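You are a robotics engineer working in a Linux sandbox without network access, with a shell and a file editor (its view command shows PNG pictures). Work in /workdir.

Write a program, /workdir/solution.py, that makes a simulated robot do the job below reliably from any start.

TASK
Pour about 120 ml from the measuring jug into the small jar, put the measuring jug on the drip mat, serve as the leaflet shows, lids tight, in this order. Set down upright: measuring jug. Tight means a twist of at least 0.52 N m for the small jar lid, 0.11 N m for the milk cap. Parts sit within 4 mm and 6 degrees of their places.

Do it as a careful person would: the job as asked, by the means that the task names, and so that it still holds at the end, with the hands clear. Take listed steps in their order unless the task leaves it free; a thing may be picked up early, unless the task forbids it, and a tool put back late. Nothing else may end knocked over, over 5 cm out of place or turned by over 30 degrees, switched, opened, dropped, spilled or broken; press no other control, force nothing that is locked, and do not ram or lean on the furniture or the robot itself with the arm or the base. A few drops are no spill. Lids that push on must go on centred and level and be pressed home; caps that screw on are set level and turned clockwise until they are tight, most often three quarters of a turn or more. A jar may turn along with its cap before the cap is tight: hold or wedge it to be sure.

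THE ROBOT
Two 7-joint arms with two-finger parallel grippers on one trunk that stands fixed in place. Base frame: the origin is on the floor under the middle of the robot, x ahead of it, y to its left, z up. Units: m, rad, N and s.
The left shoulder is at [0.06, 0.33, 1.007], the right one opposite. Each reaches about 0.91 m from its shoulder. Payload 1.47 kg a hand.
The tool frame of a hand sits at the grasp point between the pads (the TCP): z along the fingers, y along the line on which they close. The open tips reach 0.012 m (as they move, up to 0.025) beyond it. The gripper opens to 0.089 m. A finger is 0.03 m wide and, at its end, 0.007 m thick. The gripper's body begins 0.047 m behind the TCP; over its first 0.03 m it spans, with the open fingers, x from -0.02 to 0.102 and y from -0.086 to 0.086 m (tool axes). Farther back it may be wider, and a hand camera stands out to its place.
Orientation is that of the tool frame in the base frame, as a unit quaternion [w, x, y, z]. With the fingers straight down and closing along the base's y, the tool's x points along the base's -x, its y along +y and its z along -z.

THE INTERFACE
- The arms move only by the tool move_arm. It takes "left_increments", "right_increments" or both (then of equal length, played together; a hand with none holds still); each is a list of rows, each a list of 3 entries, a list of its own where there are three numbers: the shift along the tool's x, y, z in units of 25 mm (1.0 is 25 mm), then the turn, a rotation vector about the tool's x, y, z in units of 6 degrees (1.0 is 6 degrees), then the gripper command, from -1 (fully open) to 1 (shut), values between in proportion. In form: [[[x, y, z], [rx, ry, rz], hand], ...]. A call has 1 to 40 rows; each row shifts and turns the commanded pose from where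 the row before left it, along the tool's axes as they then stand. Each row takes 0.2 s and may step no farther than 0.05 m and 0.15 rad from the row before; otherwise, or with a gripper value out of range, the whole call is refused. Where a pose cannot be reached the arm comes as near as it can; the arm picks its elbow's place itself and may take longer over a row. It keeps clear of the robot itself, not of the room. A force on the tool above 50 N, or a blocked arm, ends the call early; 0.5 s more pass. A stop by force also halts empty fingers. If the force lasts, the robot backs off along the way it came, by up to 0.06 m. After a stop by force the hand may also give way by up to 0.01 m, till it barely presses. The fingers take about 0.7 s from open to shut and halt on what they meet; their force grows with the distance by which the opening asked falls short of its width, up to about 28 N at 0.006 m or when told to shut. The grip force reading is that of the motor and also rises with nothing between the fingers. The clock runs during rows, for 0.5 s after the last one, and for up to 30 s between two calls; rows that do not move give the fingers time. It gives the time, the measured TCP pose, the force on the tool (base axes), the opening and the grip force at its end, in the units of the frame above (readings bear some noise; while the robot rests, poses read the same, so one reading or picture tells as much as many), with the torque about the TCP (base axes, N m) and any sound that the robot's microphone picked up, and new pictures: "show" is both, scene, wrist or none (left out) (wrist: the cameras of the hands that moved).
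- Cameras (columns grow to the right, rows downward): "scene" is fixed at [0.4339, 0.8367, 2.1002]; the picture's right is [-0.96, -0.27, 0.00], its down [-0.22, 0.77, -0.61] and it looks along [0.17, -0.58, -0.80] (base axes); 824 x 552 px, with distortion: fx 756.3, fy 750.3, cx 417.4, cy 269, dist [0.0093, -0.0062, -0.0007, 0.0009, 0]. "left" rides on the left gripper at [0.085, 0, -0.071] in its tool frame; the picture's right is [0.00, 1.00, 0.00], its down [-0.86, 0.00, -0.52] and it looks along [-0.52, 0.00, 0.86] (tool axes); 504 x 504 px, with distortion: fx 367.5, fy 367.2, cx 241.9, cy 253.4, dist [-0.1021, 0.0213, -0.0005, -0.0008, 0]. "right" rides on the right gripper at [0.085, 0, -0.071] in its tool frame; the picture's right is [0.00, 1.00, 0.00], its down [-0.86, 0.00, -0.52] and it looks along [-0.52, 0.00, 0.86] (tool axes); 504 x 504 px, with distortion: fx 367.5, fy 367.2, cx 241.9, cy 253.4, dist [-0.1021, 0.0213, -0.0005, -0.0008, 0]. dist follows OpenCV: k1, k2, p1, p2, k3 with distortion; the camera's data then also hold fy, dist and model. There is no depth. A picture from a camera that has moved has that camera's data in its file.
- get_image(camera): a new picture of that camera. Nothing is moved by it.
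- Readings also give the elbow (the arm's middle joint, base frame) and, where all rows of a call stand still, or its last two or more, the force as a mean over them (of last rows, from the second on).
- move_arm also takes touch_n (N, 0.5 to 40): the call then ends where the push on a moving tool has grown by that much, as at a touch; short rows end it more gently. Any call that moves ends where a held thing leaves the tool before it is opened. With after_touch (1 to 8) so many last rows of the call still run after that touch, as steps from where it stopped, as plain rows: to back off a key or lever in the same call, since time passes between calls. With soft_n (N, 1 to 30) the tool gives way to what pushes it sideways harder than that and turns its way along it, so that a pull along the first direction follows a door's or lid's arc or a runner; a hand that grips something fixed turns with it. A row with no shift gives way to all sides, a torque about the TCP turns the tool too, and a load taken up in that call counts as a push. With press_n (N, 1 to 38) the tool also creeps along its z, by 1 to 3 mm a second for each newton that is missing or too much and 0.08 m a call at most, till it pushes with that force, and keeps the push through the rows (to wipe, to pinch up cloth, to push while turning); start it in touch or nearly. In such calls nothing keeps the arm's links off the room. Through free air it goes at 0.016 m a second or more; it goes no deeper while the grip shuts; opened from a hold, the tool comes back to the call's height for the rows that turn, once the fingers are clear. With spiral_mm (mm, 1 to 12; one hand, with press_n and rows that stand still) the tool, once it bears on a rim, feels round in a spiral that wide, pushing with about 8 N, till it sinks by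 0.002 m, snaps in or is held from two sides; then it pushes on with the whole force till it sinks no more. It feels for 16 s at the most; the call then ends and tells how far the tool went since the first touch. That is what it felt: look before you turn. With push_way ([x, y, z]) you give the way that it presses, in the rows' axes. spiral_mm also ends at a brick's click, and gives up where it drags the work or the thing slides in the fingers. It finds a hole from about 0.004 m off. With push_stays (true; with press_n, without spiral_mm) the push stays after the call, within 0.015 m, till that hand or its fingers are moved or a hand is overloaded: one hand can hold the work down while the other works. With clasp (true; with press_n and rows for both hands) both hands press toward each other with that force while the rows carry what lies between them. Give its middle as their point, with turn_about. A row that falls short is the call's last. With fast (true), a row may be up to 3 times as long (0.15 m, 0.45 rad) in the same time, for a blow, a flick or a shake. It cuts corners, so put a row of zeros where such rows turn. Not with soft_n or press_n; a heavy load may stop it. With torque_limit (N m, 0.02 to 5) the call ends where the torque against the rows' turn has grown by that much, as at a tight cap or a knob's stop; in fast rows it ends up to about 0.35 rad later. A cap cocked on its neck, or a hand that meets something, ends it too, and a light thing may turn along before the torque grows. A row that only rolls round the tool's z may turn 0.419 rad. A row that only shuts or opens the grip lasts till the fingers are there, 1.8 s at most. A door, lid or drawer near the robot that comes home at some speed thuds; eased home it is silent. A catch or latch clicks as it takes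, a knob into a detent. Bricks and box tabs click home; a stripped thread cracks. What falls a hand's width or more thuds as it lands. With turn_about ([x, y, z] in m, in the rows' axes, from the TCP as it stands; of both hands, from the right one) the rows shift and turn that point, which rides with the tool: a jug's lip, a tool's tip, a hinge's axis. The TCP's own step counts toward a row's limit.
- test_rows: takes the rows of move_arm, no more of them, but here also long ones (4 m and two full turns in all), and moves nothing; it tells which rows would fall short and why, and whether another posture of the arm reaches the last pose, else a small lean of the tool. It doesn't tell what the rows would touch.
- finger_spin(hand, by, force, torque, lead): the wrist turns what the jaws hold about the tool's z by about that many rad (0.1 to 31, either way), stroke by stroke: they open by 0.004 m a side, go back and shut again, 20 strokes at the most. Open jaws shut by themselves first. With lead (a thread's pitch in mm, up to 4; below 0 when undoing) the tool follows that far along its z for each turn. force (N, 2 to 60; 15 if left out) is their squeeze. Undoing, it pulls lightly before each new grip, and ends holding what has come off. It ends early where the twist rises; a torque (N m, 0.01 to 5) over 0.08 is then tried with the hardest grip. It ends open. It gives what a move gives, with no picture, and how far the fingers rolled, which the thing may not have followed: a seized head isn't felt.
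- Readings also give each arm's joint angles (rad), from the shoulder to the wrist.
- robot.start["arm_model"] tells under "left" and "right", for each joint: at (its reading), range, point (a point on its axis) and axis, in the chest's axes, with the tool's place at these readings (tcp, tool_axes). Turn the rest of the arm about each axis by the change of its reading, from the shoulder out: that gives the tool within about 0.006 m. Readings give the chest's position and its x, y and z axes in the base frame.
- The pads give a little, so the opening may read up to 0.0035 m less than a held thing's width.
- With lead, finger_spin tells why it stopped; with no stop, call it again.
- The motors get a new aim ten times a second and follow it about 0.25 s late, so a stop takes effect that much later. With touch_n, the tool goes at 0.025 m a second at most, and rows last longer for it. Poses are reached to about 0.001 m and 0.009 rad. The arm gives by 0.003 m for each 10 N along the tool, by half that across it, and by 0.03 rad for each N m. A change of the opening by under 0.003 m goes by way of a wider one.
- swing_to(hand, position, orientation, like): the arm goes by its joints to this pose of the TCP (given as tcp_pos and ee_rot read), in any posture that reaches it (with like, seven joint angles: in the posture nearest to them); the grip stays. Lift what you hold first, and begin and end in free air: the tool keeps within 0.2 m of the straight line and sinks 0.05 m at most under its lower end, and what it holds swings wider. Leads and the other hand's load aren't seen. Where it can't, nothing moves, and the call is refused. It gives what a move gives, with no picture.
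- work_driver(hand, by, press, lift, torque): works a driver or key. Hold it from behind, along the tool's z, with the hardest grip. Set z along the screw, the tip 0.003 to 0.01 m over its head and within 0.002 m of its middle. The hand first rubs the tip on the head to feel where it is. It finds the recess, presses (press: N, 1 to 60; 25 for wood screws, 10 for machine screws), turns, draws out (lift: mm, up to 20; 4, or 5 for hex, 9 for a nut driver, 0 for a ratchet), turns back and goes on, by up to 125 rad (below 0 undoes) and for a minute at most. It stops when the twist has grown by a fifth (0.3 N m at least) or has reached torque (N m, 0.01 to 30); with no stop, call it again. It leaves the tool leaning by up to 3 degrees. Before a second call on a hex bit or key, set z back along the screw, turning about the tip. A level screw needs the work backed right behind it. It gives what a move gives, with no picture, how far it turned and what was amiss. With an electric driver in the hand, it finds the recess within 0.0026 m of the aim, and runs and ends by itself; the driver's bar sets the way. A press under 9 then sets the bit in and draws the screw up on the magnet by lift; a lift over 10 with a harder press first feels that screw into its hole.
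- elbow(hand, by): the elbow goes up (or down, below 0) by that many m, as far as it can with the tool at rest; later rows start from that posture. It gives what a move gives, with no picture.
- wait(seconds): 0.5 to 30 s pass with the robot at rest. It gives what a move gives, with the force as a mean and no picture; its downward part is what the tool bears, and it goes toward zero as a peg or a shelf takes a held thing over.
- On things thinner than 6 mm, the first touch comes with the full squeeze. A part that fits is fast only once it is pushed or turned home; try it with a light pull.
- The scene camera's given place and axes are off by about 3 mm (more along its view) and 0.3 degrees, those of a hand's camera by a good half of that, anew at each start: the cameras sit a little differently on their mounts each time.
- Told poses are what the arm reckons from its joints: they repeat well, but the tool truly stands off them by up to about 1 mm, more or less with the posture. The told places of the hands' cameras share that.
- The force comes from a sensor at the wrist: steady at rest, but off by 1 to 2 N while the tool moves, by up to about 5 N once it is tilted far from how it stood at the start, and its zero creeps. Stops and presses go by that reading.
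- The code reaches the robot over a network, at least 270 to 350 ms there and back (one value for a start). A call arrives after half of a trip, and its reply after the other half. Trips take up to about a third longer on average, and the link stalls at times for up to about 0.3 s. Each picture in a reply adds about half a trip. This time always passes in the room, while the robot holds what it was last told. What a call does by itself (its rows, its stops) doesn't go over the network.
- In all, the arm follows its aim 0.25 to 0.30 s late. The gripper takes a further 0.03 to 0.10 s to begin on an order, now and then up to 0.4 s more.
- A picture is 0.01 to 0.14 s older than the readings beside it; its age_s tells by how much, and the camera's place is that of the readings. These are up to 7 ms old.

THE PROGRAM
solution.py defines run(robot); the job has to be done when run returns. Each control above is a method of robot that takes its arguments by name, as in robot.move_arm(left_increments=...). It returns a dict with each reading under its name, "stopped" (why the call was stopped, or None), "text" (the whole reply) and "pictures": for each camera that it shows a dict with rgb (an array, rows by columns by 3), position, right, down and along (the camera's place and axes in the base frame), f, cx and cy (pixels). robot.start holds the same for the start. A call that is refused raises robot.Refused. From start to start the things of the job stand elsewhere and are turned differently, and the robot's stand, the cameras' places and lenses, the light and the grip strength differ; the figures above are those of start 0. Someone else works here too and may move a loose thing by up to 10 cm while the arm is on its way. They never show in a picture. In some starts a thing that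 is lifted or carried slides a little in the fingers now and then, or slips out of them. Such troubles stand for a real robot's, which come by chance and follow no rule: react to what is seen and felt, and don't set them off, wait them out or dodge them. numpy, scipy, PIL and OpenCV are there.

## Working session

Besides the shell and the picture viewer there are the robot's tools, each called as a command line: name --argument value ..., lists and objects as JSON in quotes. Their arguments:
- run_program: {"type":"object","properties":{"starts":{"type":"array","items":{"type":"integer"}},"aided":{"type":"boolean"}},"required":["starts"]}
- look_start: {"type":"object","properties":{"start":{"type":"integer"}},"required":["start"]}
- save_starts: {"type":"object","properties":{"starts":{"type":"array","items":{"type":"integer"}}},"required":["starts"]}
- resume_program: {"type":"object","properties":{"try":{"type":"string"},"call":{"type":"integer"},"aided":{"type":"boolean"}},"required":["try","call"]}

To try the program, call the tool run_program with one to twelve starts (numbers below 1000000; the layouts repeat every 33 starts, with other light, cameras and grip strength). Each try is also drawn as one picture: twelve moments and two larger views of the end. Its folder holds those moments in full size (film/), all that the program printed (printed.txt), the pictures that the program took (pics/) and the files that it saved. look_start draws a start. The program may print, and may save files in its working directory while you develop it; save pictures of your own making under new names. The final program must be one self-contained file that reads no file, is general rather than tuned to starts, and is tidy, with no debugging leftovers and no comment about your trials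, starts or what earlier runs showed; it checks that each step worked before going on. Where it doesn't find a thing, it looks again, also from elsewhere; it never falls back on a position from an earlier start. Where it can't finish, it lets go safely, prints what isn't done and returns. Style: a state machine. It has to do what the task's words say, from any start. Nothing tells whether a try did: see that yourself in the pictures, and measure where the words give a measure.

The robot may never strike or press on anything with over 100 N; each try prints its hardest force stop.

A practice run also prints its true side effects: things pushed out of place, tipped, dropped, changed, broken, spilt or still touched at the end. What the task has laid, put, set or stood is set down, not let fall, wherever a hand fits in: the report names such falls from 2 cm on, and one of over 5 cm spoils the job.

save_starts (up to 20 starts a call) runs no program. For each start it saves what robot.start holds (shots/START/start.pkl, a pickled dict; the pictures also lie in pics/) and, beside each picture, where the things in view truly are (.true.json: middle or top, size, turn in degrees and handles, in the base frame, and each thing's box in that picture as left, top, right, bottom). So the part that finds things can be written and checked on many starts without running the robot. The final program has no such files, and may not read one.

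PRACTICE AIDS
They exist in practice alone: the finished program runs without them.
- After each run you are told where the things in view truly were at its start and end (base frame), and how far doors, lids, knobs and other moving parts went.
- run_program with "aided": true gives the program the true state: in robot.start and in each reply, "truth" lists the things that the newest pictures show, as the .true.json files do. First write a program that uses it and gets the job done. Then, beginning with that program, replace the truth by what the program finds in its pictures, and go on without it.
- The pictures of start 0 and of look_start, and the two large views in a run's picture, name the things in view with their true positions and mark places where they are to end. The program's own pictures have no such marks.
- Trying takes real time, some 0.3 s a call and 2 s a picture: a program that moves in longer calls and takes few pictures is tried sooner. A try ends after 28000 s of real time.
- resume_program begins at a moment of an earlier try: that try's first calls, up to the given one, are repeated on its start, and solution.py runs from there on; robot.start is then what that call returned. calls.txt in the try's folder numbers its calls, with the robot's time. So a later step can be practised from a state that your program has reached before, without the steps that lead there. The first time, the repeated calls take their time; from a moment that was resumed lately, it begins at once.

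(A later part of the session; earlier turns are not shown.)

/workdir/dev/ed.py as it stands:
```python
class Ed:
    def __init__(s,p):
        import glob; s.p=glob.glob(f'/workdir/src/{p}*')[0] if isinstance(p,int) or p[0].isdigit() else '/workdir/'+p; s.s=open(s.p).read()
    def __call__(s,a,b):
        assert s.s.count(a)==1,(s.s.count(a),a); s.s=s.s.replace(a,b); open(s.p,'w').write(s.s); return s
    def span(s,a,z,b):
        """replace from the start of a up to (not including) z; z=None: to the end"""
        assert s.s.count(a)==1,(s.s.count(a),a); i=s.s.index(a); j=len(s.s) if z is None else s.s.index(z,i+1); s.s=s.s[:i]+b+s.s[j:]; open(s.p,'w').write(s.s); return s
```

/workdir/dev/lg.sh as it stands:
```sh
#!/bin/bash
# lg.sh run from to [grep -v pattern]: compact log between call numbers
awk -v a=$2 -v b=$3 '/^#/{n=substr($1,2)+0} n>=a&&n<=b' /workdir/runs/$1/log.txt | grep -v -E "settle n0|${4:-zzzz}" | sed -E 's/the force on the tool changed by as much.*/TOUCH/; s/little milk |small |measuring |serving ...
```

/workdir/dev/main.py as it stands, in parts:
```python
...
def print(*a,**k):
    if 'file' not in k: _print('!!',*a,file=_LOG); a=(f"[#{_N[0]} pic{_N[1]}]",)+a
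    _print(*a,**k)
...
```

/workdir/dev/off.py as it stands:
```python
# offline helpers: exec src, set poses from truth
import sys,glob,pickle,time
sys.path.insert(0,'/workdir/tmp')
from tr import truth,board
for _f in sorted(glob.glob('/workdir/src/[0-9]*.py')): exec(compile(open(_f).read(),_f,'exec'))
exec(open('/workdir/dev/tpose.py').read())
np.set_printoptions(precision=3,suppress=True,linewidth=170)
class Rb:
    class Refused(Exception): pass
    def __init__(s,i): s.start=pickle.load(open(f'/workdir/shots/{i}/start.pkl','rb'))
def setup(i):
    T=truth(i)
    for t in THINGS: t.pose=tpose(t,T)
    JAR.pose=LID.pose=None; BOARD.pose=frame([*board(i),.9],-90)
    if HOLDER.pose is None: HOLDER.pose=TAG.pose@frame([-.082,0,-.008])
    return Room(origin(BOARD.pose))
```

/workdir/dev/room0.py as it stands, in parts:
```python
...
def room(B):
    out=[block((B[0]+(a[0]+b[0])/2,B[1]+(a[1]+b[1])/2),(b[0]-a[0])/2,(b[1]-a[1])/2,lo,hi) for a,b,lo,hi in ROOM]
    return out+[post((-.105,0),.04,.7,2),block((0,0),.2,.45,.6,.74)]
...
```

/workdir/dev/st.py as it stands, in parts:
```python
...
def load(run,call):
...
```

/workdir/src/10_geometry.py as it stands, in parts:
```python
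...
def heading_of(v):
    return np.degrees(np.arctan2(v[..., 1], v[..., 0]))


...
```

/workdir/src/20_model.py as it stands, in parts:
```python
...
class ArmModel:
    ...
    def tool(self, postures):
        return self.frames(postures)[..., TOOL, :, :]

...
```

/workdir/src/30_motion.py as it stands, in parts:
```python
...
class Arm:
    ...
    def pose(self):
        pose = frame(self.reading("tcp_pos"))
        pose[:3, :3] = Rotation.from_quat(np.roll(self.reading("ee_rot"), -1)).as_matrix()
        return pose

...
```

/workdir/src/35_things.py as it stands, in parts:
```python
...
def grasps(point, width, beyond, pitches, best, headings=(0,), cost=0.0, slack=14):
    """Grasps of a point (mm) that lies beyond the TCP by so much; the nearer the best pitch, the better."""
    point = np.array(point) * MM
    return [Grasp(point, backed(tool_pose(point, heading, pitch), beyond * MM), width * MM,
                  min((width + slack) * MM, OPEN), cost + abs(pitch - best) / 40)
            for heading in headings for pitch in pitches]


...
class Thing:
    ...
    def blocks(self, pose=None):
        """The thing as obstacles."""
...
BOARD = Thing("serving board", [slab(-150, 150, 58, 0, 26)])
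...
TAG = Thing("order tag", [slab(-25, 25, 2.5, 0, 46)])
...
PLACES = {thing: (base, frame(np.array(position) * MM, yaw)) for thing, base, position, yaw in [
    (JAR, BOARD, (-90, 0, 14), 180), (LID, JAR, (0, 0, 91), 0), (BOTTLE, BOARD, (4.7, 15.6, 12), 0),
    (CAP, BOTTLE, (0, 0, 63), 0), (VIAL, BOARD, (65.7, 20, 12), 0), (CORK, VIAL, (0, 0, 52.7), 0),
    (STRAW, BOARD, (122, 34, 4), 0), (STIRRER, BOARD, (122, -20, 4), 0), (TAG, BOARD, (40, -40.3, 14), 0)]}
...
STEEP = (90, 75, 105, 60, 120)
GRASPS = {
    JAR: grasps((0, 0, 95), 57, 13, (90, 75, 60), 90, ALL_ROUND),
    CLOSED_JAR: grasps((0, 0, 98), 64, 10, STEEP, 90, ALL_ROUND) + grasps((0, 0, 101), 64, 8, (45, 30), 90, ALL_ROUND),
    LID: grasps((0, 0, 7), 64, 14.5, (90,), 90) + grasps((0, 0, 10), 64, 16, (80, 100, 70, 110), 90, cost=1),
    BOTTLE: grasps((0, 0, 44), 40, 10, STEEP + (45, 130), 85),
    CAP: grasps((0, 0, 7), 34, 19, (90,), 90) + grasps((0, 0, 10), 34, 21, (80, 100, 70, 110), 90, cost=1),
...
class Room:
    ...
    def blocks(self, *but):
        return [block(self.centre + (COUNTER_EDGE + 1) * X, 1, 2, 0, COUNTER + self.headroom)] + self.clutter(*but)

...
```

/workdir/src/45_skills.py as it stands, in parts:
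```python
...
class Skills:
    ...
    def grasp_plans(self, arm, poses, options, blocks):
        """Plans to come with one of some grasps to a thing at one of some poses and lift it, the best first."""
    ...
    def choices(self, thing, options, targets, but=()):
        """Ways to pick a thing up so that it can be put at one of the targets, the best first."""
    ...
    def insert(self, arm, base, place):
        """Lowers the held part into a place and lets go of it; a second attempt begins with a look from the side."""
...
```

```bash
cd /workdir && cat dev/st.py dev/mock2.sh dev/build.sh dev/resume.sh; cat tmp/t.py; cat src/38_looks.py | sed -n 1,160p
```

```text
# offline: load(run,call) -> Job on the kinematic mock with the state saved at that STATE line
_s=open('/workdir/dev/mock.py').read(); exec(_s[:_s.index("for n in eval(sys.argv[1]):")]); V=False; TXT=[]
def load(run,call):
    d=f'/workdir/runs/{run}/'; s=pickle.load(open(d+f'rec/s{call}.pkl','rb')); BY={t.name:t for t in THINGS}; r=Mock(int(run.split('start')[1])); j=Job(r); n=0
    for l in open(d+'log.txt'):
        if l.startswith('PIC'): n=int(l.split()[1])
        if l.startswith('STATE') and l.split()[-1]==str(call): break
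    rd=pickle.load(open(d+f'rec/{n:03d}.pkl','rb'))['readings']; r.r.update(rd); j.left.readings.update(rd)
    for n,(p,b) in s['things'].items(): BY[n].pose,BY[n].base=p,b and BY[b]
    j.undone,j.poured,j.tilt,j.room=s['undone'],s['poured'],s['tilt'],Room(s['centre'])
    for a in j.arms:
        h,a.hold,g,a.opening,a.way_out=s['arms'][a.name][:5]; a.held=h and BY[h]; a.grasp=g and Grasp(**g)
    return j
#!/bin/bash
cd /workdir; export OMP_NUM_THREADS=1 OPENBLAS_NUM_THREADS=1
(python dev/mock.py "list($1)[::2]" > tmp/a.txt 2>&1 & python dev/mock.py "list($1)[1::2]" > tmp/b.txt 2>&1; wait); cat tmp/a.txt tmp/b.txt | sed 's/Not done: \([a-z ]*\),.*/ND \1/'
#!/bin/bash
cd /workdir
python - "$1" <<'PY'
import glob,sys
s='\n\n\n'.join(open(f).read().strip('\n') for f in sorted(glob.glob('src/[0-9]*.py')))+'\n'
if sys.argv[1]!='final': s+=''.join(open(f).read() for f in ['dev/log.py','dev/tpose.py','dev/main.py']+sys.argv[1].split())
open('solution.py','w').write(s)
PY
python -m py_compile solution.py && wc -l solution.py
#!/bin/bash
# resume.sh run call [state at which to stop]: dev build that restores the job's state saved after that call (see STATE lines in log.txt)
cd /workdir; dev/build.sh; echo "RESUME=('$1',$2${3:+,'$3'})" >> solution.py; tail -1 solution.py
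exec(open('/workdir/dev/st.py').read())
J=load('022_start198',579); bl=J.room.blocks(TAG); T=BOARD.pose@PLACES[TAG][1]
pt=lambda g:round(np.degrees(np.arctan2(-g.tool[2,2],g.tool[2,0])))
for a in J.arms:
    for nm,p in ('pick',TAG.pose),('place',T): print(a.name,nm,[(pt(x.grasp),round(heading_of(x.stroke[1][:3,1])+90),round(x.cost,1)) for x in J.grasp_plans(a,[p],GRASPS[TAG],bl)])
hand=hand_balls([.019,.005])
for g in GRASPS[TAG]:
    o=[]
    for p in TAG.pose,T:
        t=p@g.tool; G=distance_to(bl,apply(densify(np.array([[backed(t,.06),t,shifted(t,.045*Z)]]))[0],hand[:,:3]))-hand[:,3]; o.append((round(G.min()*1000),int(G.min(0).argmin())))
    print(pt(g),round(heading_of(t[:3,1])+90),o)


# ---------------------------------------------------------------------------------------- how things look

# Colours, against that of the counter: log red over green, log blue over green, log brightness.
BARE, WHITE, CREAM, GREY = (0, 0, 0), (-0.13, 0.21, 0.45), (-0.08, 0.15, 0.35), (-0.06, 0.15, -0.37)
RED, GREEN, BLUE, YELLOW = (0.86, 0.13, -0.7), (-1.19, -0.27, -0.5), (-0.81, 0.81, -0.3), (0.1, -0.6, -0.15)
ORANGE, BROWN, TEAK, BIRCH = (0.5, -0.6, -0.7), (0.16, -0.04, -0.95), (0.23, -0.21, -0.53), (0.12, -0.2, -0.2)
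STEEL, BLACK = (-0.05, 0.11, -0.15), (-0.09, 0.2, -0.8)


def pieces(corners, step):
    """Middles and spans of the pieces that a chain of straight lines falls into."""
    corners = np.array(corners, float)
    counts = np.ceil(norm(np.diff(corners, axis=0)) / step).astype(int)
    stops = np.concatenate([np.linspace(a, b, count, endpoint=False)
                            for a, b, count in zip(corners, corners[1:], counts)] + [corners[-1:]])
    return (stops[1:] + stops[:-1]) / 2, np.diff(stops, axis=0)


class Look:
    """The lines and colours that a thing shows; it is described in mm.

    A line is a short piece of a cone's side: middle, span, radius (its sign picks the side) and slope.
    A patch is a piece of surface: middle, normal times area, and colour. The core is where the thing's
    main colour is found however it lies: height, extent along the base's x and y, and colour.
    """

    def __init__(self, step, core=None):
        self.step, self.core = step, core
        self.middle, self.extent = np.zeros(3), 0.0
        self.lines, self.patches = np.zeros((0, 8)), np.zeros((0, 9))
        self.profile, self.boxes = None, []

    def add_lines(self, middles, spans, radii, slopes):
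        radii, slopes = np.broadcast_arrays(radii, slopes, middles[:, 0])[:2]
        for side in (1, -1) if radii.any() else (1,):
            rows = np.column_stack([middles * MM, spans * MM, side * radii * MM, slopes])
            self.lines = np.concatenate([self.lines, rows])
        self.middle = (self.lines[:, :3].min(0) + self.lines[:, :3].max(0)) / 2
        self.extent = (norm(self.lines[:, :3] - self.middle) + self.lines[:, 6]).max()
        return self

    def add_patches(self, middles, normals, colour):
        self.patches = np.concatenate([self.patches, np.hstack(np.broadcast_arrays(middles * MM, normals, colour))])
        return self

    def wire(self, *corners, radius=0.0):
        return self.add_lines(*pieces(corners, self.step), radius, 0.0)

    def ring(self, radius, z, x=0.0, y=0.0):
        count = max(16, int(np.ceil(2 * np.pi * radius / min(self.step, 4))))
        return self.wire(*(x, y, z) + radius / np.cos(np.pi / count) * direction(np.linspace(0, 360, count + 1)))

    def oblong(self, left, right, near, far, z, corner=1.0):
        for y in near, far:
            self.wire((left + corner, y, z), (right - corner, y, z))
        for x in left, right:
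            self.wire((x, near + corner, z), (x, far - corner, z))
        return self

    def box(self, left, right, half, low, high, colour, corner=1.0):
        self.boxes.append(slab(left, right, half, low, high))
        x, y = np.meshgrid((left + right) / 2 + spaced((right - left) / 2 - 8, 20), spaced(half - 8, 20))
        self.add_patches(np.column_stack([x.ravel(), y.ravel(), high + 0 * x.ravel()]), Z, colour)
        return self.oblong(left, right, -half, half, high, corner)

    def wall(self, *profile, colour=None):
        """A turned surface; its profile is a list of radii and heights, anticlockwise round the material."""
        (radii, heights), (outward, upward) = (part.T for part in pieces(profile, self.step))
        steep = upward > 0
        self.add_lines(np.outer(heights[steep], Z), np.outer(upward[steep], Z), radii[steep],
                       outward[steep] / upward[steep])
        radial = direction(np.arange(0, 360, 30))
        for (radius, z), (out, up) in zip(*pieces(profile, 3 * self.step)) if colour else ():
            self.add_patches(radius * radial + z * Z, radius * (up * radial - out * Z), colour)
        return self

    def solid(self, *profile):
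        """Makes a turned body opaque."""
        self.profile = np.array(profile).T * MM
        return self

    def contains(self, points, margin):
        inside = distance_to(self.boxes, points, 0.01) < margin
        if self.profile is not None:
            radii, heights = self.profile
            z = points[..., 2]
            inside |= ((norm(points[..., :2]) < np.interp(z, heights, radii) + margin)
                       & (z > heights[0] - margin) & (z < heights[-1] + margin))
        return inside


def closure(look, radius, low, colour):
    top = low + 14
    return (look.solid((radius, low), (radius, top)).ring(radius, low + 0.8).ring(radius - 0.1, top)
            .wall((radius, low + 1), (radius, top - 1), colour=colour).wall((radius - 2, top), (0, top), colour=colour))


def jar_handle(look):
    return look.wire((34, 0, 73.5), (48, 0, 73.8), (53.5, 0, 70), (55.3, 0, 63), (55.3, 0, 42), (53.5, 0, 36),
                     (48, 0, 32.3), (34, 0, 28.3), radius=4.9)


def jug_handle(look):
    return look.wire((46, 0, 112), (58, 0, 111), (65, 0, 107), (68.5, 0, 100), (68.5, 0, 68), (63.5, 0, 35), radius=4.7)


def glass_jar(look):
    return jar_handle(look).wall((31.7, 4), (31.7, 77)).ring(31.3, 0.7)


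def serving_board():
    look = Look(5, (26, 116, 300, TEAK)).box(-150, 150, 58, 0, 26, TEAK).oblong(14, 66, -43.45, -37.15, 26)
    for part, diameter in (JAR, 66.5), (BOTTLE, 42), (VIAL, 30), (STRAW, 13.5), (STIRRER, 9.5):
        look.ring(diameter / 2, 26, *PLACES[part][1][:2, 3] / MM)
    return look


LOOKS = {
    BOARD: serving_board(),
    HOLDER: Look(6, (8, 64, 440, WHITE)).box(-220, 220, 32, 0, 8, WHITE).box(150, 218, 16, 8, 30, WHITE)
    .box(52, 113, 10, 8, 18, WHITE),
    MAT: Look(5, (4, 110, 110, RED)).box(-55, 55, 55, 0, 6, RED, corner=10),
    JUG: jug_handle(Look(4, (20, 60, 60, GREY))).wall((33, 2), (36, 34), colour=GREY).wall((36, 34), (42.5, 116))
    .ring(32.7, 0.3).ring(44.3, 121),
    CLOSED_JAR: closure(glass_jar(Look(4, (100, 56, 56, GREEN))), 31.3, 91, GREEN),
    JAR: glass_jar(Look(4)).wall((28.2, 88), (28.2, 101)).ring(28.2, 102).ring(25.4, 102).ring(31.7, 78),
    LID: closure(Look(3, (10, 56, 56, GREEN)), 31.3, 0, GREEN).ring(29.5, 0),
    CAP: closure(Look(2.5, (10, 28, 28, BLUE)), 16.25, 0, BLUE).ring(14, 0),
    BOTTLE: Look(2.5, (22, 32, 32, CREAM)).solid((19, 0), (20, 2), (20, 45), (12.4, 58), (12, 74))
    .wall((20, 2), (20, 45), (13, 57), colour=CREAM).wall((12.35, 60), (12.35, 73), colour=WHITE)
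    .ring(19.7, 1.5).ring(12, 74).ring(8.8, 74),
    VIAL: Look(2.5, (16, 22, 22, ORANGE)).solid((14, 0), (14, 46), (11.6, 53), (11.6, 62))
    .wall((14, 1), (14, 44), colour=ORANGE).wall((14, 46), (11.6, 53), (11.6, 62), colour=WHITE)
    .ring(13.8, 1).ring(14, 46).ring(11.4, 62).ring(8.1, 62),
    CORK: Look(2, (13, 18, 18, BROWN)).solid((7.2, 0), (7.5, 8.9), (12, 9), (12, 19.5), (10.5, 21))
    .wall((7.5, 0), (7.5, 9), colour=BIRCH).wall((7.5, 9), (12, 9), (12, 19.5), (0, 19.5), colour=BROWN)
    .ring(7, 0).ring(12, 9.1).ring(11.8, 19.6),
    COLLAR: Look(2.5, (14, 34, 34, YELLOW)).solid((18.4, 0), (18.4, 18))
    .wall((18.4, 0), (18.4, 18), (8, 18), colour=YELLOW).ring(18.4, 0.6).ring(18.2, 18).ring(6, 18),
    STRAW: Look(4, (6, 10, 10, STEEL)).solid((6, 0), (6, 160)).wall((6, 0), (6, 160), colour=STEEL)
    .ring(6, 0).ring(6, 160).ring(4.7, 160),
    STIRRER: Look(3, (5, 8, 8, BIRCH)).solid((3, 0), (4, 2), (4, 126), (7, 132), (7, 146), (5, 150))
    .wall((4, 2), (4, 126), (7, 132), (7, 146), colour=BIRCH).ring(3.9, 1).ring(5, 150),
    TAG: Look(2.5, (5, 40, 40, BLACK)).box(-25, 25, 2.5, 0, 46, BLACK).oblong(-25, 25, -2.5, 2.5, 0)}
for corner_x, corner_y in itertools.product((-25, 25), (-2.5, 2.5)):
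    LOOKS[TAG].wire((corner_x, corner_y, 1), (corner_x, corner_y, 45))
    LOOKS[TAG].add_patches(np.array([(corner_x / 2, corner_y, z) for z in (8, 20)]), corner_y * Y, BLACK)
# A handle is looked for only where it stands out from its vessel.
HANDLES = {JUG: (jug_handle(Look(4)), Look(4).solid((36, 0), (46, 122)).wall((36, 0), (46, 122)))}
HANDLES[JAR] = HANDLES[CLOSED_JAR] = (jar_handle(Look(1.5)), Look(4).solid((35, -2), (35, 107)))
# What each thing hides of others.
SCREENS = {**LOOKS, JUG: HANDLES[JUG][1]}
# The outline of the wide open fingers, in the tool frame.
FINGERS = Look(2)
for mirror, ends in itertools.product((1, -1), [
        ((9.7, 45, 11.8), (-12.3, 45, 11.8)), ((-15.5, 45, 7.3), (-15.5, 45, -17.7)),
        ((13.7, 47.5, 12.6), (13.7, 52, 12.6)), ((13.7, 53.35, 9.3), (13.7, 53.35, 2.3))]):
    FINGERS.wire(*np.array(ends) * (1, mirror, 1))
```

```bash
cd /workdir && cat dev/mock.py | head -90; python - <<'E'
import sys; sys.path.insert(0,'/workdir/dev')
from ed import Ed
e=Ed(35)
e("""    TAG: grasps((0, 0, 35), 5, 14, STEEP + (45, 135), 90, (0, 180))}""","""    TAG: grasps((0, 0, 35), 5, 14, STEEP + (45, 135), 90, (0, 180))
    + grasps((0, 0, 36), 50, 12, STEEP + (45, 135), 90, (90, 270), cost=3)}""")
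E
cat > tmp/t.py <<'E'
exec(open('/workdir/dev/st.py').read())
J=load('022_start198',579); bl=J.room.blocks(TAG); T=BOARD.pose@PLACES[TAG][1]
pt=lambda g:(round(g.width*1000),round(np.degrees(np.arcsin(-g.tool[2,2]))))
for a in J.arms:
    for nm,p in ('pick',TAG.pose),('place',T): print(a.name,nm,[(pt(x.grasp),round(heading_of(x.stroke[1][:3,1])+90),round(x.cost,1)) for x in J.grasp_plans(a,[p],GRASPS[TAG],bl)])
print([(c.arm.name,pt(c.grasp),round(c.cost,1)) for c in J.choices(TAG,GRASPS[TAG],[T])])
E
python tmp/t.py
```

```text
# kinematic stand-in (no contacts, perfect eyes): planning failures and exceptions offline. usage: mock.py "range(33)" [v]
exec(open('/workdir/dev/off.py').read())
import traceback; RETRIES=2
V=len(sys.argv)>2
class Mock:
    class Refused(Exception): pass
    def __init__(s,n):
        s.start=pickle.load(open(f'/workdir/shots/{n%33}/start.pkl','rb')); s.r=dict(s.start); s.r['stopped']=None
        s.m={h:ArmModel(s.start['arm_model'][h],1.0071*Z) for h in('left','right')}
    def set(s,h,q):
        if not np.isfinite(s.m[h].strain(q)) and not (np.isfinite(q).all() and (q>s.m[h].low).all() and (q<s.m[h].high).all()): raise Setback(f'MOCK lost {np.array(s.r[h+"_joint angles"]).round(2)} '+'/'.join(f.name for f in traceback.extract_stack()[-9:-4]))
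        p=s.m[h].tool(q); s.r.update({h+'_joint angles':q,h+'_tcp_pos':origin(p).round(4).tolist(),h+'_ee_rot':np.roll(Rotation.from_matrix(p[:3,:3]).as_quat(),1)}); return dict(s.r)
    def swing_to(s,hand,position,orientation,like): s.r['time_s']+=1.5+abs(np.array(like)-s.r[hand+'_joint angles']).max(); s.r['stopped']=None; return s.set(hand,np.array(like))
    def wait(s,seconds): s.r['time_s']+=seconds+.35; return dict(s.r)
    def move_arm(s,turn_about=(0,0,0),**k):
        h='left' if 'left_increments' in k else 'right'; q=np.array(s.r[h+'_joint angles']); p=s.m[h].tool(q)@frame(turn_about); P=[]
        assert 0<len(k[h+'_increments'])<=40
        for d,w,g in k[h+'_increments']:
            assert norm(np.array(w))*6<8.59 and norm(np.array(d))<2
            m=frame(np.array(d)*.025); m[:3,:3]=spin(np.radians(w)*6); p=p@m; P.append(p@frame(-np.array(turn_about)))
        if g<1: s.r[h+'_width']=(1-g)/2*.089; s.r[h+'_moment']=[0,0,0]
        s.r[h+'_grasp_force']=28; s.r['time_s']+=.85+.2*len(P); s.r['stopped']='torque' if k.get('torque_limit',0)>.2 else None
        if 'torque_limit' in k or 'push_stays' in k: s.r[h+'_moment']=[0,0,.8]
        return s.set(h,s.m[h].track(q[None],np.array([P]))[0,-1])
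def squeeze(arm,thing,grasp): arm.grip(0); arm.robot.r[arm.name+'_width']=arm.readings[arm.name+'_width']=grasp.width
class M:
    def __init__(s,p): s.pose=p; s.quality=s.lines=.8; s.handle_seen=True; s.length=500
class Eyes:
    def __init__(s,*a): pass
    def shoot(s,arm=None): p=M(None); p.eye=np.zeros(3); return p
    def find(s,t,p,near=None): return M(TRUE[t] if near is None else t.pose) if TRUE[t] is not None or near is not None else None
    def track(s,t,p,pose): return M(pose)
    def settle_on(s,t,p,pose): return M(pose)
    def in_hand(s,a,p): return a.hold
    def correct_aims(s,*a): pass
    def surfaces(s,p): return np.exp(-(FILLINGS-np.interp(J.tilt,[63,64,67,70,72,74,76,78,80,88],[-20,2,24,52,72,86,99,108,116,140]))**2)
_pick=Skills.pick
def pick(s,t,c):
    a=_pick(s,t,c); TXT.append(f'{t.name.split()[-1]}:{a.name[0]}{np.degrees(np.arctan2(-a.pose[2,2],a.pose[2,0])):.0f}/{c[0].cost:.0f}'); return a
Skills.pick=pick
_rt=Arm.route; RT=[]
def rt(s,*a):
    t0=time.process_time(); r=_rt(s,*a); RT.append((a[-1],0 if r is None else len(r),time.process_time()-t0))
    if V and r is None and a[-1]>30:
        hand=s.hand(); print('FAIL',s.name,s.posture,a[0],origin(s.pose),origin(s.model.tool(a[0])),yaw_of(s.pose),yaw_of(s.model.tool(a[0])),a[2])
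        floor=np.minimum(s.gaps(np.array([s.posture,a[0]]),hand,a[1]).min(0)-.002,0)
        for q in s.posture,a[0]:
            E,c=s.exits(q,hand,a[1],floor); C,rad=s.outline(E,hand)
            print(' exits',len(E),'room',((distance_to(a[1],C)-rad).min(1)*1000).round(),'arm',((distance_to_balls(*s.other.outline(),C)-rad-BODY_MARGIN).min(1)*1000).round())
        from collections import Counter; K=Counter(); _sc=Arm.swing_cost
        def sc(s,q0,q1,hand,bl,floor):
            c=_sc(s,q0,q1,hand,bl,floor)
            sh=np.linspace(0,1,30)[:,None]; Q=q0+sh*(q1-q0); C,rad=s.outline(Q,hand); m=.025*np.sqrt(4*sh*(1-sh))
            G=np.array([distance_to(bl,C)-rad-m,distance_to_balls(*s.other.outline(),C)-rad-BODY_MARGIN-m,s.gaps(Q,hand,bl)])-floor; k,t,b=np.unravel_index(G.argmin(),G.shape)
            K[('ok',round(c)) if np.isfinite(c) else f"{'room arm self'.split()[k]} b{b-len(s.model.balls)} s{t//10} {C[t,b].round(1)}"]+=1; return c
        Arm.swing_cost=sc; r=_rt(s,*a); Arm.swing_cost=_sc; print(' stops',r is not None,K.most_common(8),sum(K.values()))
        raise KeyError
    return r
Arm.route=rt
_ct=Skills.come_to_twist
def ct(s,*a):
    t=_ct(s,*a); TXT.append(f'[{t.arm.name[0]}{t.sense*t.sweep:.0f}'+(f'@{180-lean_of(t.start):.0f}' if lean_of(t.start)<179 else '')+'h'*(len(a)>2)+']'); return t
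Skills.come_to_twist=ct
_hp=Skills.hold_plans
def hp(s,*a):
    r=_hp(s,*a)
    if traceback.extract_stack()[-2].name=='hold_jar': TXT.append(f'H{r[0].cost:.1f}' if r else 'H-')
    return r
Skills.hold_plans=hp
FALL=pickle.load(open('/workdir/dev/fallen.pkl','rb')) if glob.glob('/workdir/dev/fallen.pkl') else {}
for n in eval(sys.argv[1]):
    setup(n%33); TRUE={t:FALL.get((n%33,t.name),t.pose) for t in THINGS}; TXT=[]; RT=[]; t0=time.process_time()
    for t in THINGS:
        if n>32 and TRUE[t] is not None and 80<lean_of(TRUE[t])<100: TRUE[t]=turned(TRUE[t],Z,n//33*90,t.middle)
    for t in THINGS: t.pose=t.base=None
    r=Mock(n); J=Job(r); _print=print; print=lambda *a:TXT.append('\n   !'+' '.join(map(str,a))) if 'served' not in a[0] else 0
    try: J.run()
    except Exception: TXT.append(traceback.format_exc()[-900:]*('KeyError\n' not in traceback.format_exc()))
    print=_print; print(n,f"{r.r['time_s']:.0f}s cpu{time.process_time()-t0:.0f} rt{sum(x[2] for x in RT):.0f}/{len(RT)} big{sum(x[0]>30 for x in RT)} fail{sum(x[0]>30 and not x[1] for x in RT)}",*[x for i,x in enumerate(TXT) if x[:1]!='\n' or x not in TXT[:i]],flush=True)
left pick [((5, 90), -90, np.float64(0.5)), ((5, 90), 90, np.float64(0.6)), ((5, 75), -90, np.float64(0.7)), ((5, 75), 90, np.float64(0.8)), ((5, 75), -90, np.float64(0.9)), ((5, 60), -90, np.float64(1.0)), ((5, 60), 90, np.float64(1.0)), ((5, 75), 90, np.float64(1.1)), ((5, 45), -90, np.float64(1.3)), ((5, 45), 90, np.float64(1.4)), ((50, 90), 0, np.float64(1.9)), ((50, 75), 0, np.float64(2.1)), ((50, 90), 180, np.float64(2.2)), ((50, 75), 180, np.float64(2.4)), ((50, 60), 0, np.float64(2.5)), ((50, 60), 180, np.float64(2.6)), ((50, 45), 0, np.float64(2.9)), ((50, 45), 180, np.float64(2.9))]
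left place [((50, 75), 0, np.float64(2.2)), ((50, 75), 180, np.float64(2.6)), ((50, 60), 0, np.float64(2.7)), ((50, 60), 180, np.float64(2.9)), ((50, 45), 0, np.float64(3.2)), ((50, 45), 180, np.float64(3.3))]
right pick [((5, 90), 90, np.float64(0.7)), ((5, 75), 90, np.float64(0.7)), ((5, 90), -90, np.float64(0.8)), ((5, 75), -90, np.float64(0.9)), ((5, 60), 90, np.float64(1.0)), ((5, 60), -90, np.float64(1.1)), ((5, 45), 90, np.float64(1.3)), ((50, 90), 0, np.float64(2.2)), ((50, 75), 0, np.float64(2.3)), ((50, 90), 180, np.float64(2.3)), ((50, 75), 180, np.float64(2.4)), ((50, 60), 0, np.float64(2.6)), ((50, 60), 180, np.float64(2.7)), ((50, 45), 0, np.float64(3.0)), ((50, 45), 180, np.float64(3.0))]
right place [((50, 75), 0, np.float64(2.6)), ((50, 75), 180, np.float64(2.7)), ((50, 60), 0, np.float64(2.9)), ((50, 60), 180, np.float64(3.0)), ((50, 45), 0, np.float64(3.4)), ((50, 45), 180, np.float64(3.4))]
[('left', (50, 75), np.float64(4.3)), ('left', (50, 75), np.float64(4.9)), ('left', (50, 60), np.float64(5.0)), ('right', (50, 75), np.float64(5.0)), ('right', (50, 75), np.float64(5.2)), ('right', (50, 60), np.float64(5.3)), ('left', (50, 60), np.float64(5.4)), ('right', (50, 60), np.float64(5.5)), ('left', (50, 45), np.float64(5.9)), ('left', (50, 45), np.float64(5.9)), ('right', (50, 45), np.float64(6.0)), ('right', (50, 45), np.float64(6.1))]
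```

```bash
cd /workdir && sed -n 1,20p src/40_vision.py; sed -n '/^class Freedom/,$p' src/40_vision.py; cat dev/vis.py; dev/lg.sh 022_start206 0 200 | cut -c1-170 | head -50
```

```text
# ------------------------------------------------------------------------------------------------- vision

STRAY = 0.13
CERTAIN, SURE, LIKELY = 0.62, 0.52, 0.35
HANDLE_SEEN = 22
JAR_FLOOR, JAR_ML_PER_M = 0.0062, 2700
FILLINGS = np.arange(0, 190, 0.5)
RAY = np.cumsum(np.minimum(1.5 * 1.25 ** np.arange(40), 5)) * MM
# Two convex pieces of a finger, by their corners: half its breadth, out from the pad, back from the tip (mm).
FINGER_PIECES = [[(15.5, 0, 0), (15.5, 8, 0), (15.5, 0, 40), (15.5, 14, 40), (8, 15, 9)],
                 [(18, 3, 38), (12, 21, 32), (14, 40, 62), (18, 3, 50)]]


def sample(image, pixels):
    """An image's values at pixel positions; zero outside of it."""
    flat = pixels.reshape(-1, 2).astype(np.float32)
    sheet = np.zeros((len(flat) // 256 + 1, 256, 2), np.float32)
    sheet.reshape(-1, 2)[:len(flat)] = flat
class Freedom:
    """How far a pose may be off: shifts (mm) along, and turns (degrees) about, the axes of a frame."""

    def __init__(self, shifts, turns, axes=np.eye(3), pivot=None):
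        both = np.kron(np.eye(2), axes)
        self.stiffness = both @ np.diag(np.concatenate([np.array(shifts) * MM, np.radians(turns)]) ** -2) @ both.T
        self.pivot = pivot


RESTING = Freedom((30, 30, 0.3), (0.15, 0.15, 20))
LEANING = Freedom((30, 30, 6), (15, 15, 20))


class Match:
    """How well pictures bear out a pose of a thing."""

    def __init__(self, pose, outlines):
        self.pose = pose
        lengths = np.array([outline.lengths.sum() for outline in outlines])
        lines, colours = np.array([(outline.closeness(), outline.in_colour()) for outline in outlines]).reshape(-1, 2).T
        self.length = lengths.sum()
        self.lines, self.colours = lines @ lengths / (self.length + 20), colours @ lengths / (self.length + 20)
        self.quality = 0.7 * self.lines + 0.3 * self.colours
        self.evidence = (self.quality - 0.3) * np.sqrt(self.length) * (1.1 if lean_of(pose) < 35 else 1)
        self.handle_seen = True


class Finder:
    """Fits the pose of one look to a set of pictures; others lists the looks and poses of what may hide it."""

    def __init__(self, look, pictures, others=()):
        self.look, self.pictures, self.others = look, pictures, others

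    def outlines(self, pose):
        outlines = [Outline(self.look, pose, picture, self.others) for picture in self.pictures]
        return [outline for outline in outlines if outline.lengths.sum() > 1]

    def match(self, pose):
        return Match(pose, self.outlines(pose))

    def scan(self, poses, shifts):
        """The poses, each moved by the shift that suits it best; the likeliest first."""
        found = []
        for pose in poses:
            total, length = np.zeros(len(shifts)), 20
            for outline in self.outlines(pose):
                merit = 0.75 * outline.on_edges(shifts) + 0.25 * outline.in_colour(shifts) - 0.2
                total += merit * outline.lengths.sum()
                length += outline.lengths.sum()
            found.append((total.max() / np.sqrt(length), shifted(pose, shifts[np.argmax(total)])))
        return [pose for _, pose in sorted(found, key=lambda entry: -entry[0])]

    def refine(self, pose, freedom=RESTING, expected=None, reaches=(5, 4, 3, 2.5, 2)):
        """Draws the outline onto the pictures' edges, by least squares."""
        expected = pose if expected is None else expected
        anchor = self.look.middle if freedom.pivot is None else apply(inverse(expected), freedom.pivot)
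        for reach in reaches:
            outlines, pivot = self.outlines(pose), apply(pose, anchor)
            if not outlines:
                break
            misses, clarity = np.hstack([outline.misses(reach) for outline in outlines])
            rates = np.concatenate([outline.rates(pivot) for outline in outlines])
            trust = clarity * np.concatenate([outline.lengths for outline in outlines]) / 8
            drift = np.concatenate([pivot - apply(expected, anchor), expected[:3, :3] @ turn_between(expected, pose)])
            step = np.zeros(6)
            for scale in reach, reach / 2, reach / 3:
                weighted = rates.T * trust / (1 + ((misses - rates @ step) / scale) ** 2)
                step = np.linalg.solve(weighted @ rates + freedom.stiffness,
                                       weighted @ misses - freedom.stiffness @ drift)
            pose = shifted(turned(pose, step[3:], np.degrees(norm(step[3:])), pivot), step[:3])
        return self.match(pose)


def patch_of(reach, step, across=X, along=Y):
    """Shifts that fill a disc."""
    return np.array([a * across + b * along for a, b in itertools.product(spaced(reach, step), repeat=2)
                     if np.hypot(a, b) < reach + step / 2])
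# offline vision helpers
exec(open('/workdir/dev/off.py').read())
import json,os,re
CAM=None
def tool_of(d):
    A=np.array([d['right'],d['down'],d['along']],float); c,s=np.cos(np.radians(31.12)),np.sin(np.radians(31.12))
    M=np.array([[0,1,0],[-c,0,-s],[-s,0,c]]); p=np.eye(4); p[:3,:3]=A.T@M; p[:3,3]=np.array(d['position'])-p[:3,:3]@[.085,0,-.0706]; return p
def rawpic(f):
    f=f.replace('.png',''); d=json.load(open(f+'.json')); d['rgb']=cv2.imread(f+'.png')[:,:,::-1].copy(); return d
def draw(pic,items,s=2,g=.7,crop=None,mask=False,size=None,text=''):
    im=(255*(pic.rgb[:,:,::-1]/255.)**g).astype(np.uint8)
    if mask: im[pic.free_depth<8]=im[pic.free_depth<8]//2+np.array([60,0,0],np.uint8)
    o=np.zeros(2)
    if crop is not None:
        P=np.concatenate([pic.project(ol.points) for ol in items]) if crop is True else pic.project(crop)
        if not len(P): P=np.array([[0,0],[500,500]])
        c=(P.min(0)+P.max(0))/2; h=(P.max(0)-P.min(0)).max()/2*1.15+10; o=c-h; s=size/(2*h)
        im=cv2.warpAffine(im,np.array([[s,0,-s*o[0]],[0,s,-s*o[1]]]),(size,size),flags=cv2.INTER_CUBIC)
    else: im=cv2.warpAffine(im,np.array([[s,0,0],[0,s,0.]]),(int(im.shape[1]*s),int(im.shape[0]*s)),flags=cv2.INTER_CUBIC)
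    for ol in items:
        for p in pic.project(ol.points): cv2.circle(im,tuple(np.round((p-o)*s*16).astype(int).tolist()),11,(0,255,255),-1,cv2.LINE_AA,4)
    cv2.putText(im,text,(2,12),0,.42,(255,255,0),1)
    return im
def sheet(ims,cols,f='/workdir/tmp/m.png'):
    H=max(i.shape[0] for i in ims);W=max(i.shape[1] for i in ims); ims=[np.pad(i,((0,H-i.shape[0]),(0,W-i.shape[1]),(0,0))) for i in ims]
    while len(ims)%cols: ims.append(ims[0]*0)
    cv2.imwrite(f,np.vstack([np.hstack(ims[i:i+cols]) for i in range(0,len(ims),cols)]))
def runpics(run):
    """[(file, hand, tcp, width, truth dict, context)] for the logged shots of an experiment run"""
    out=[]; last={}; files=sorted(f for f in glob.glob(f'/workdir/runs/{run}/pics/*.png') if '/000_' not in f); L=open(f'/workdir/runs/{run}/log.txt').read().split('\n')
    n=sum(l.startswith('PIC') for l in L); files=files[len(files)-n:]
    for l in L:
        m=re.match(r'[\d.]+ ([lr]) (\S+) .*?(\[.*?\]) \[.*?\] \[.*?\] ([\d.]+)',l)
        if m: last[m[1]]=(np.array(eval(m[3])),float(m[4]),m[2])
        if l.startswith('PIC'):
            _,k,h=l.split(); k=int(k); out.append((files[k-1],h,*last[h[0]],{t['name']:t for t in json.load(open(f'/workdir/runs/{run}/truth{k:03d}.json'))}))
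    return out
class FakeArm:
    def __init__(s,name): s.name=name; s.held=None
    def outline(s): return np.array([[0,0,-5.]]),np.array([.01])
def replay(run):
    """pictures of an old experiment run, developed; yields (file,arm,picture,ctx,truth)"""
    i=int(run.split('start')[1]); setup(i%33); r=Rb(i%33); A={h:FakeArm(h) for h in('left','right')}
    for h,a in A.items():
        d=rawpic(f'/workdir/runs/008_start{i}/pics/000_{h}'); r.start['pictures'][h]=d; a.pose=tool_of(d); a.width=.0888
    e=Eyes(r,list(A.values())); e.room=Room(origin(BOARD.pose)); TT={}
    for h,a in A.items(): e.develop(r.start['pictures'][h],a)
    for f,h,tcp,w,ctx,T in runpics(run):
        a=A[h]; d=rawpic(f); a.pose=tool_of(d); a.width=w; TT.update(T)
        for t in THINGS:
            if t is not BOARD and tpose(t,TT) is not None: t.pose=tpose(t,TT)
        if JAR.pose is not None and LID.pose is not None and norm(origin(LID.pose)-origin(JAR.pose)-.091*Z)<.0025: JAR.pose=LID.pose=None
        else: CLOSED_JAR.pose=None
        yield f,e,a,e.develop(d,a),ctx,T
BYNAME={t.name:t for t in THINGS}
class Rec:
    """exact replay of a run recorded by dev/log.py"""
    def __init__(s,run):
        s.dir=d=f'/workdir/runs/{run}'; s.start=pickle.load(open(d+'/rec/start.pkl','rb')); s.rd=dict(s.start); s.no=int(run.split('start')[1].split('_')[0])
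        s.arms={h:Arm(s,h,s.rd) for h in('left','right')}; s.eyes=Eyes(s,list(s.arms.values()))
        s.recs=[pickle.load(open(f,'rb')) for f in sorted(glob.glob(d+'/rec/[0-9]*.pkl'))]
        s.files=sorted((f for f in glob.glob(d+'/pics/*.png') if '/000_' not in f),key=lambda f:int(f.split('/')[-1].split('_')[0]))[-len(s.recs):]
        for t in THINGS: t.pose=None
        s.first=[s.eyes.develop(s.start['pictures'][c],s.arms.get(c)) for c in('scene','left','right') if c in s.start['pictures']]
        s.eyes.room=Room(board(s.no%33)); s.T={t['name']:t for t in s.start.get('truth',[])}
    def pic(s,n,beliefs=True):
        r=s.recs[n-1]; s.rd.update(r['readings']); s.T.update(r['truth']); s.r=r; s.arm=s.arms.get(r['cam'])
        if beliefs:
            for t in THINGS: t.pose=r['poses'].get(t.name)
        for h,a in s.arms.items(): a.held,a.hold=(BYNAME[r['held'][h][0]],r['held'][h][1]) if r['held'][h] else (None,None)
        for a in s.arms.values(): a.grasp=a.held and GRASPS.get(a.held,JUG_BY_HANDLE)[0]
        return s.eyes.develop(dict(r['data'],rgb=cv2.imread(s.files[n-1])[:,:,::-1]),s.arm)
def runs(pat): return [d.split('/')[-1] for d in sorted(glob.glob('/workdir/runs/'+pat))]

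STATE survey after call 0 | P1l | P2r | P3s | FIND board 3p q0.71 h1 [.715 .178 .9] err? cpu1.0
#4 6.6 r travel/<genexpr>/swing n0 [.1992,-.62,1.2201] [.1,-.1,-.2] [.02,.01,.0] .0887 .0 y-50.1 
#5 9.1 l travel/<genexpr>/swing n0 [.699,.3533,1.1839] [-.4,.8,.9] [-.02,.07,.04] .0887 .0 y-29.8 
#6 11.2 l travel/glide/move n5 [.7606,.3189,1.1269] [-.4,.8,.6] [-.05,.05,.02] .0887 .1 y-30.0 | P4l
#9 15.6 l travel/<genexpr>/swing n0 [.5229,.0868,1.1362] [.1,.0,.3] [.01,.03,.0] .0887 .1 y-120.3 | P5l
#12 19.3 l travel/<genexpr>/swing n0 [.5577,.3483,1.136] [-.4,-.3,.2] [.06,-.06,-.02] .0887 .1 y-105.0 | P6l
#15 24.4 l travel/<genexpr>/swing n0 [.1999,.6198,1.2201] [.3,.0,.5] [.01,.04,-.02] .0887 .0 y50.1 
#16 26.1 r travel/<genexpr>/swing n0 [.3243,-.3885,1.2411] [.0,-.3,.6] [.08,.0,.0] .0887 .1 y-23.5 
#17 28.5 r travel/<genexpr>/swing n0 [.7501,.0171,1.1731] [-.1,-2.0,.2] [.19,-.02,.18] .0887 .1 y30.0 
#18 30.0 r travel/glide/move n3 [.7498,.0172,1.1276] [-.3,-1.8,.5] [.16,.0,.15] .0887 .1 y29.8 | P7r
#21 35.1 r travel/<genexpr>/swing n0 [.3995,.0771,1.097] [.4,-2.1,1.2] [.16,.16,.27] .0887 .0 y0.3 | P8r
#24 39.3 r travel/<genexpr>/swing n0 [.4311,-.1082,1.0976] [1.0,-1.8,1.9] [.27,.25,.13] .0887 .0 y-30.1 | P9r | FIND board 8p q0.78 h1 [.715 .179 .899] err(-.3,-.5,-.9) y
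#27 70.4 r travel/<genexpr>/swing n0 [.4433,-.2382,1.0863] [.1,-.2,.3] [.04,.01,.0] .0887 .0 y165.0 | P10r | FIND closed jar 1p q0.58 h0 [.519 -.259 .9] err(-1.2,1.2,-.1)
#30 76.9 r travel/<genexpr>/swing n0 [.4531,-.3726,1.0358] [.7,-3.0,-1.1] [.26,-.04,.27] .0887 .0 y59.6 | P11r | FIND closed jar 2p q0.65 h1 [.521 -.26 .899] err(.8,.4,-1
STATE stage_jar after call 32
#33 85.2 r travel/glide/move n3 [.431,-.4102,1.0472] [.1,-2.8,-1.1] [.27,-.08,.2] .0887 .0 y59.7 
#34 87.9 r travel/<genexpr>/swing n0 [.5205,-.2603,1.0674] [.1,.1,-.1] [-.02,.0,.0] .0887 .0 y129.9 
#35 89.2 r seize/close_on/grip n1 [.5205,-.2603,1.0674] [.0,.1,-.1] [-.01,-.01,.0] .078 .0 y129.9 | P12r | TRACK closed jar l0.72 c0.58 n898 moved[-.1 .4 -.1] err(1.0,.9,
#37 91.0 r seize/close_on/move n1 [.5206,-.2604,1.0518] [.1,.1,-.1] [-.01,.0,.01] .078 .0 y129.3 
#38 93.7 r seize/close_on/reach_in n9 touch_n=7 [.5214,-.259,1.006] [.1,-.1,.0] [.02,.02,.0] .078 .0 y129.3 
#39 95.5 r close_on/squeeze/grip n1 [.5214,-.2591,1.0065] [-.2,.1,.0] [-.01,-.01,.01] .0639 27.5 y129.3 
#40 97.5 r lift/withdraw/move n5 [.5209,-.259,1.0514] [-.4,.2,-2.3] [-.02,-.04,.01] .0639 28.0 y129.3 
#41 100.4 r travel/<genexpr>/swing n0 [.4752,.0378,1.0999] [.1,.1,-.2] [-.02,.02,.0] .0 16.6 y75.0 the held thing left the tool; the commanded pose is now the 
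!! stage_jar: the right arm was stopped on its way: stopped (right hand): the held thing left the tool; the commanded pose is now the measured one
#42 101.7 r recover/free_hands/grip n1 [.4753,.0375,1.0999] [.1,.1,-.1] [-.01,.01,.0] .0201 .2 y75.0 
#43 104.8 r travel/glide/move n10 [.4754,-.1303,1.166] [.1,.2,-.1] [-.02,.02,.0] .0201 .1 y75.0 
#44 108.4 r travel/<genexpr>/swing n0 [.2,-.6201,1.2205] [.0,.1,-.2] [.0,.0,.0] .0201 .1 y-49.8 
#45 111.0 l travel/<genexpr>/swing n0 [.3926,.1804,1.1501] [.2,.8,.9] [.01,.09,.0] .0887 .1 y-59.7 | P13l | FIND closed jar 1p None cpu2.3
#48 118.0 l travel/<genexpr>/swing n0 [.3713,.0366,1.1882] [-.4,-.1,.2] [.02,-.04,.0] .0887 .0 y180.0 | P14l | FIND closed jar 2p None cpu4.8
#51 126.8 l travel/<genexpr>/swing n0 [.5584,.1802,1.1505] [.5,.6,.9] [.02,-.03,-.01] .0887 .0 y-120.0 | P15l | FIND closed jar 3p None cpu6.7
#54 137.8 l travel/<genexpr>/swing n0 [.61,.2337,1.191] [.0,.4,.1] [-.04,.03,.0] .0887 .0 y-165.1 
#55 140.3 l travel/glide/move n7 [.71,.2168,1.1005] [.1,.5,.1] [-.07,.02,.0] .0887 .0 y-165.0 | P16l
#58 144.3 l travel/<genexpr>/swing n0 [.4743,.1504,1.1358] [.2,-.3,.6] [.04,.03,-.01] .0887 .1 y-164.9 | P17l
#61 148.8 l travel/<genexpr>/swing n0 [.5116,.3734,1.1355] [.2,-.2,.5] [.02,.05,-.01] .0887 .1 y-135.2 | P18l
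#64 155.2 l travel/<genexpr>/swing n0 [.1999,.6204,1.2201] [-.2,.1,.4] [-.02,-.04,-.01] .0887 .1 y50.1 
#65 156.8 r travel/glide/move n3 [.1841,-.5837,1.241] [-.1,-.2,.1] [.02,-.02,.0] .0201 .2 y-49.8 
#66 159.2 r travel/<genexpr>/swing n0 [.6699,-.1063,1.2406] [-.1,-1.9,-.4] [.24,-.07,.14] .0201 .1 y45.2 
#67 161.9 r travel/glide/move n9 [.7696,-.007,1.1282] [-.3,-2.0,-.4] [.25,-.09,.13] .0201 .1 y44.9 
#68 163.6 r overview/look_at/grip n1 [.7693,-.0072,1.1279] [-.2,-1.8,-.4] [.22,-.06,.13] .0887 .2 y44.7 | P19r
#70 166.8 r travel/<genexpr>/swing n0 [.448,.0458,1.1272] [.1,-1.7,.7] [.16,.06,.19] .0887 .0 y15.0 | P20r
#73 172.3 r travel/<genexpr>/swing n0 [.4659,-.2716,1.1631] [-.1,.2,.1] [-.02,-.03,.0] .0887 .0 y-135.2 
#74 173.8 r travel/glide/move n3 [.5011,-.2653,1.1357] [-.5,.2,.3] [-.02,-.08,.0] .0887 .0 y-135.0 | P21r | FIND closed jar 6p None cpu5.7
#77 185.6 r travel/<genexpr>/swing n0 [.1996,-.6202,1.2198] [-.1,-.2,-.1] [.03,-.01,.0] .0887 .1 y-49.9 
#78 188.5 l travel/<genexpr>/swing n0 [.4014,.0881,1.2386] [.5,-.1,.4] [.01,.09,-.01] .0887 .0 y-135.2 
#79 190.9 l travel/glide/move n7 [.402,-.0374,1.1889] [.0,-.3,.7] [.04,.01,-.01] .0887 .0 y-135.0 | P22l | FIND closed jar 4p None cpu4.7
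#82 200.4 l travel/<genexpr>/swing n0 [.385,.0888,1.1881] [.3,.2,.4] [-.04,.04,-.01] .0887 .1 y150.0 | P23l | FIND closed jar 4p None cpu4.8
#85 212.8 l travel/<genexpr>/swing n0 [.5494,.1115,1.1879] [.2,.1,.6] [-.02,.04,.0] .0887 .1 y45.2 | P24l | FIND closed jar 4p None cpu4.6
!! stage_jar: the closed jar is in doubt: it was not found
#88 222.3 l travel/<genexpr>/swing n0 [.4232,.1274,1.1876] [.0,-.1,.6] [.0,.01,.0] .0887 .0 y119.9 | P25l | FIND closed jar 1p None cpu1.7
```

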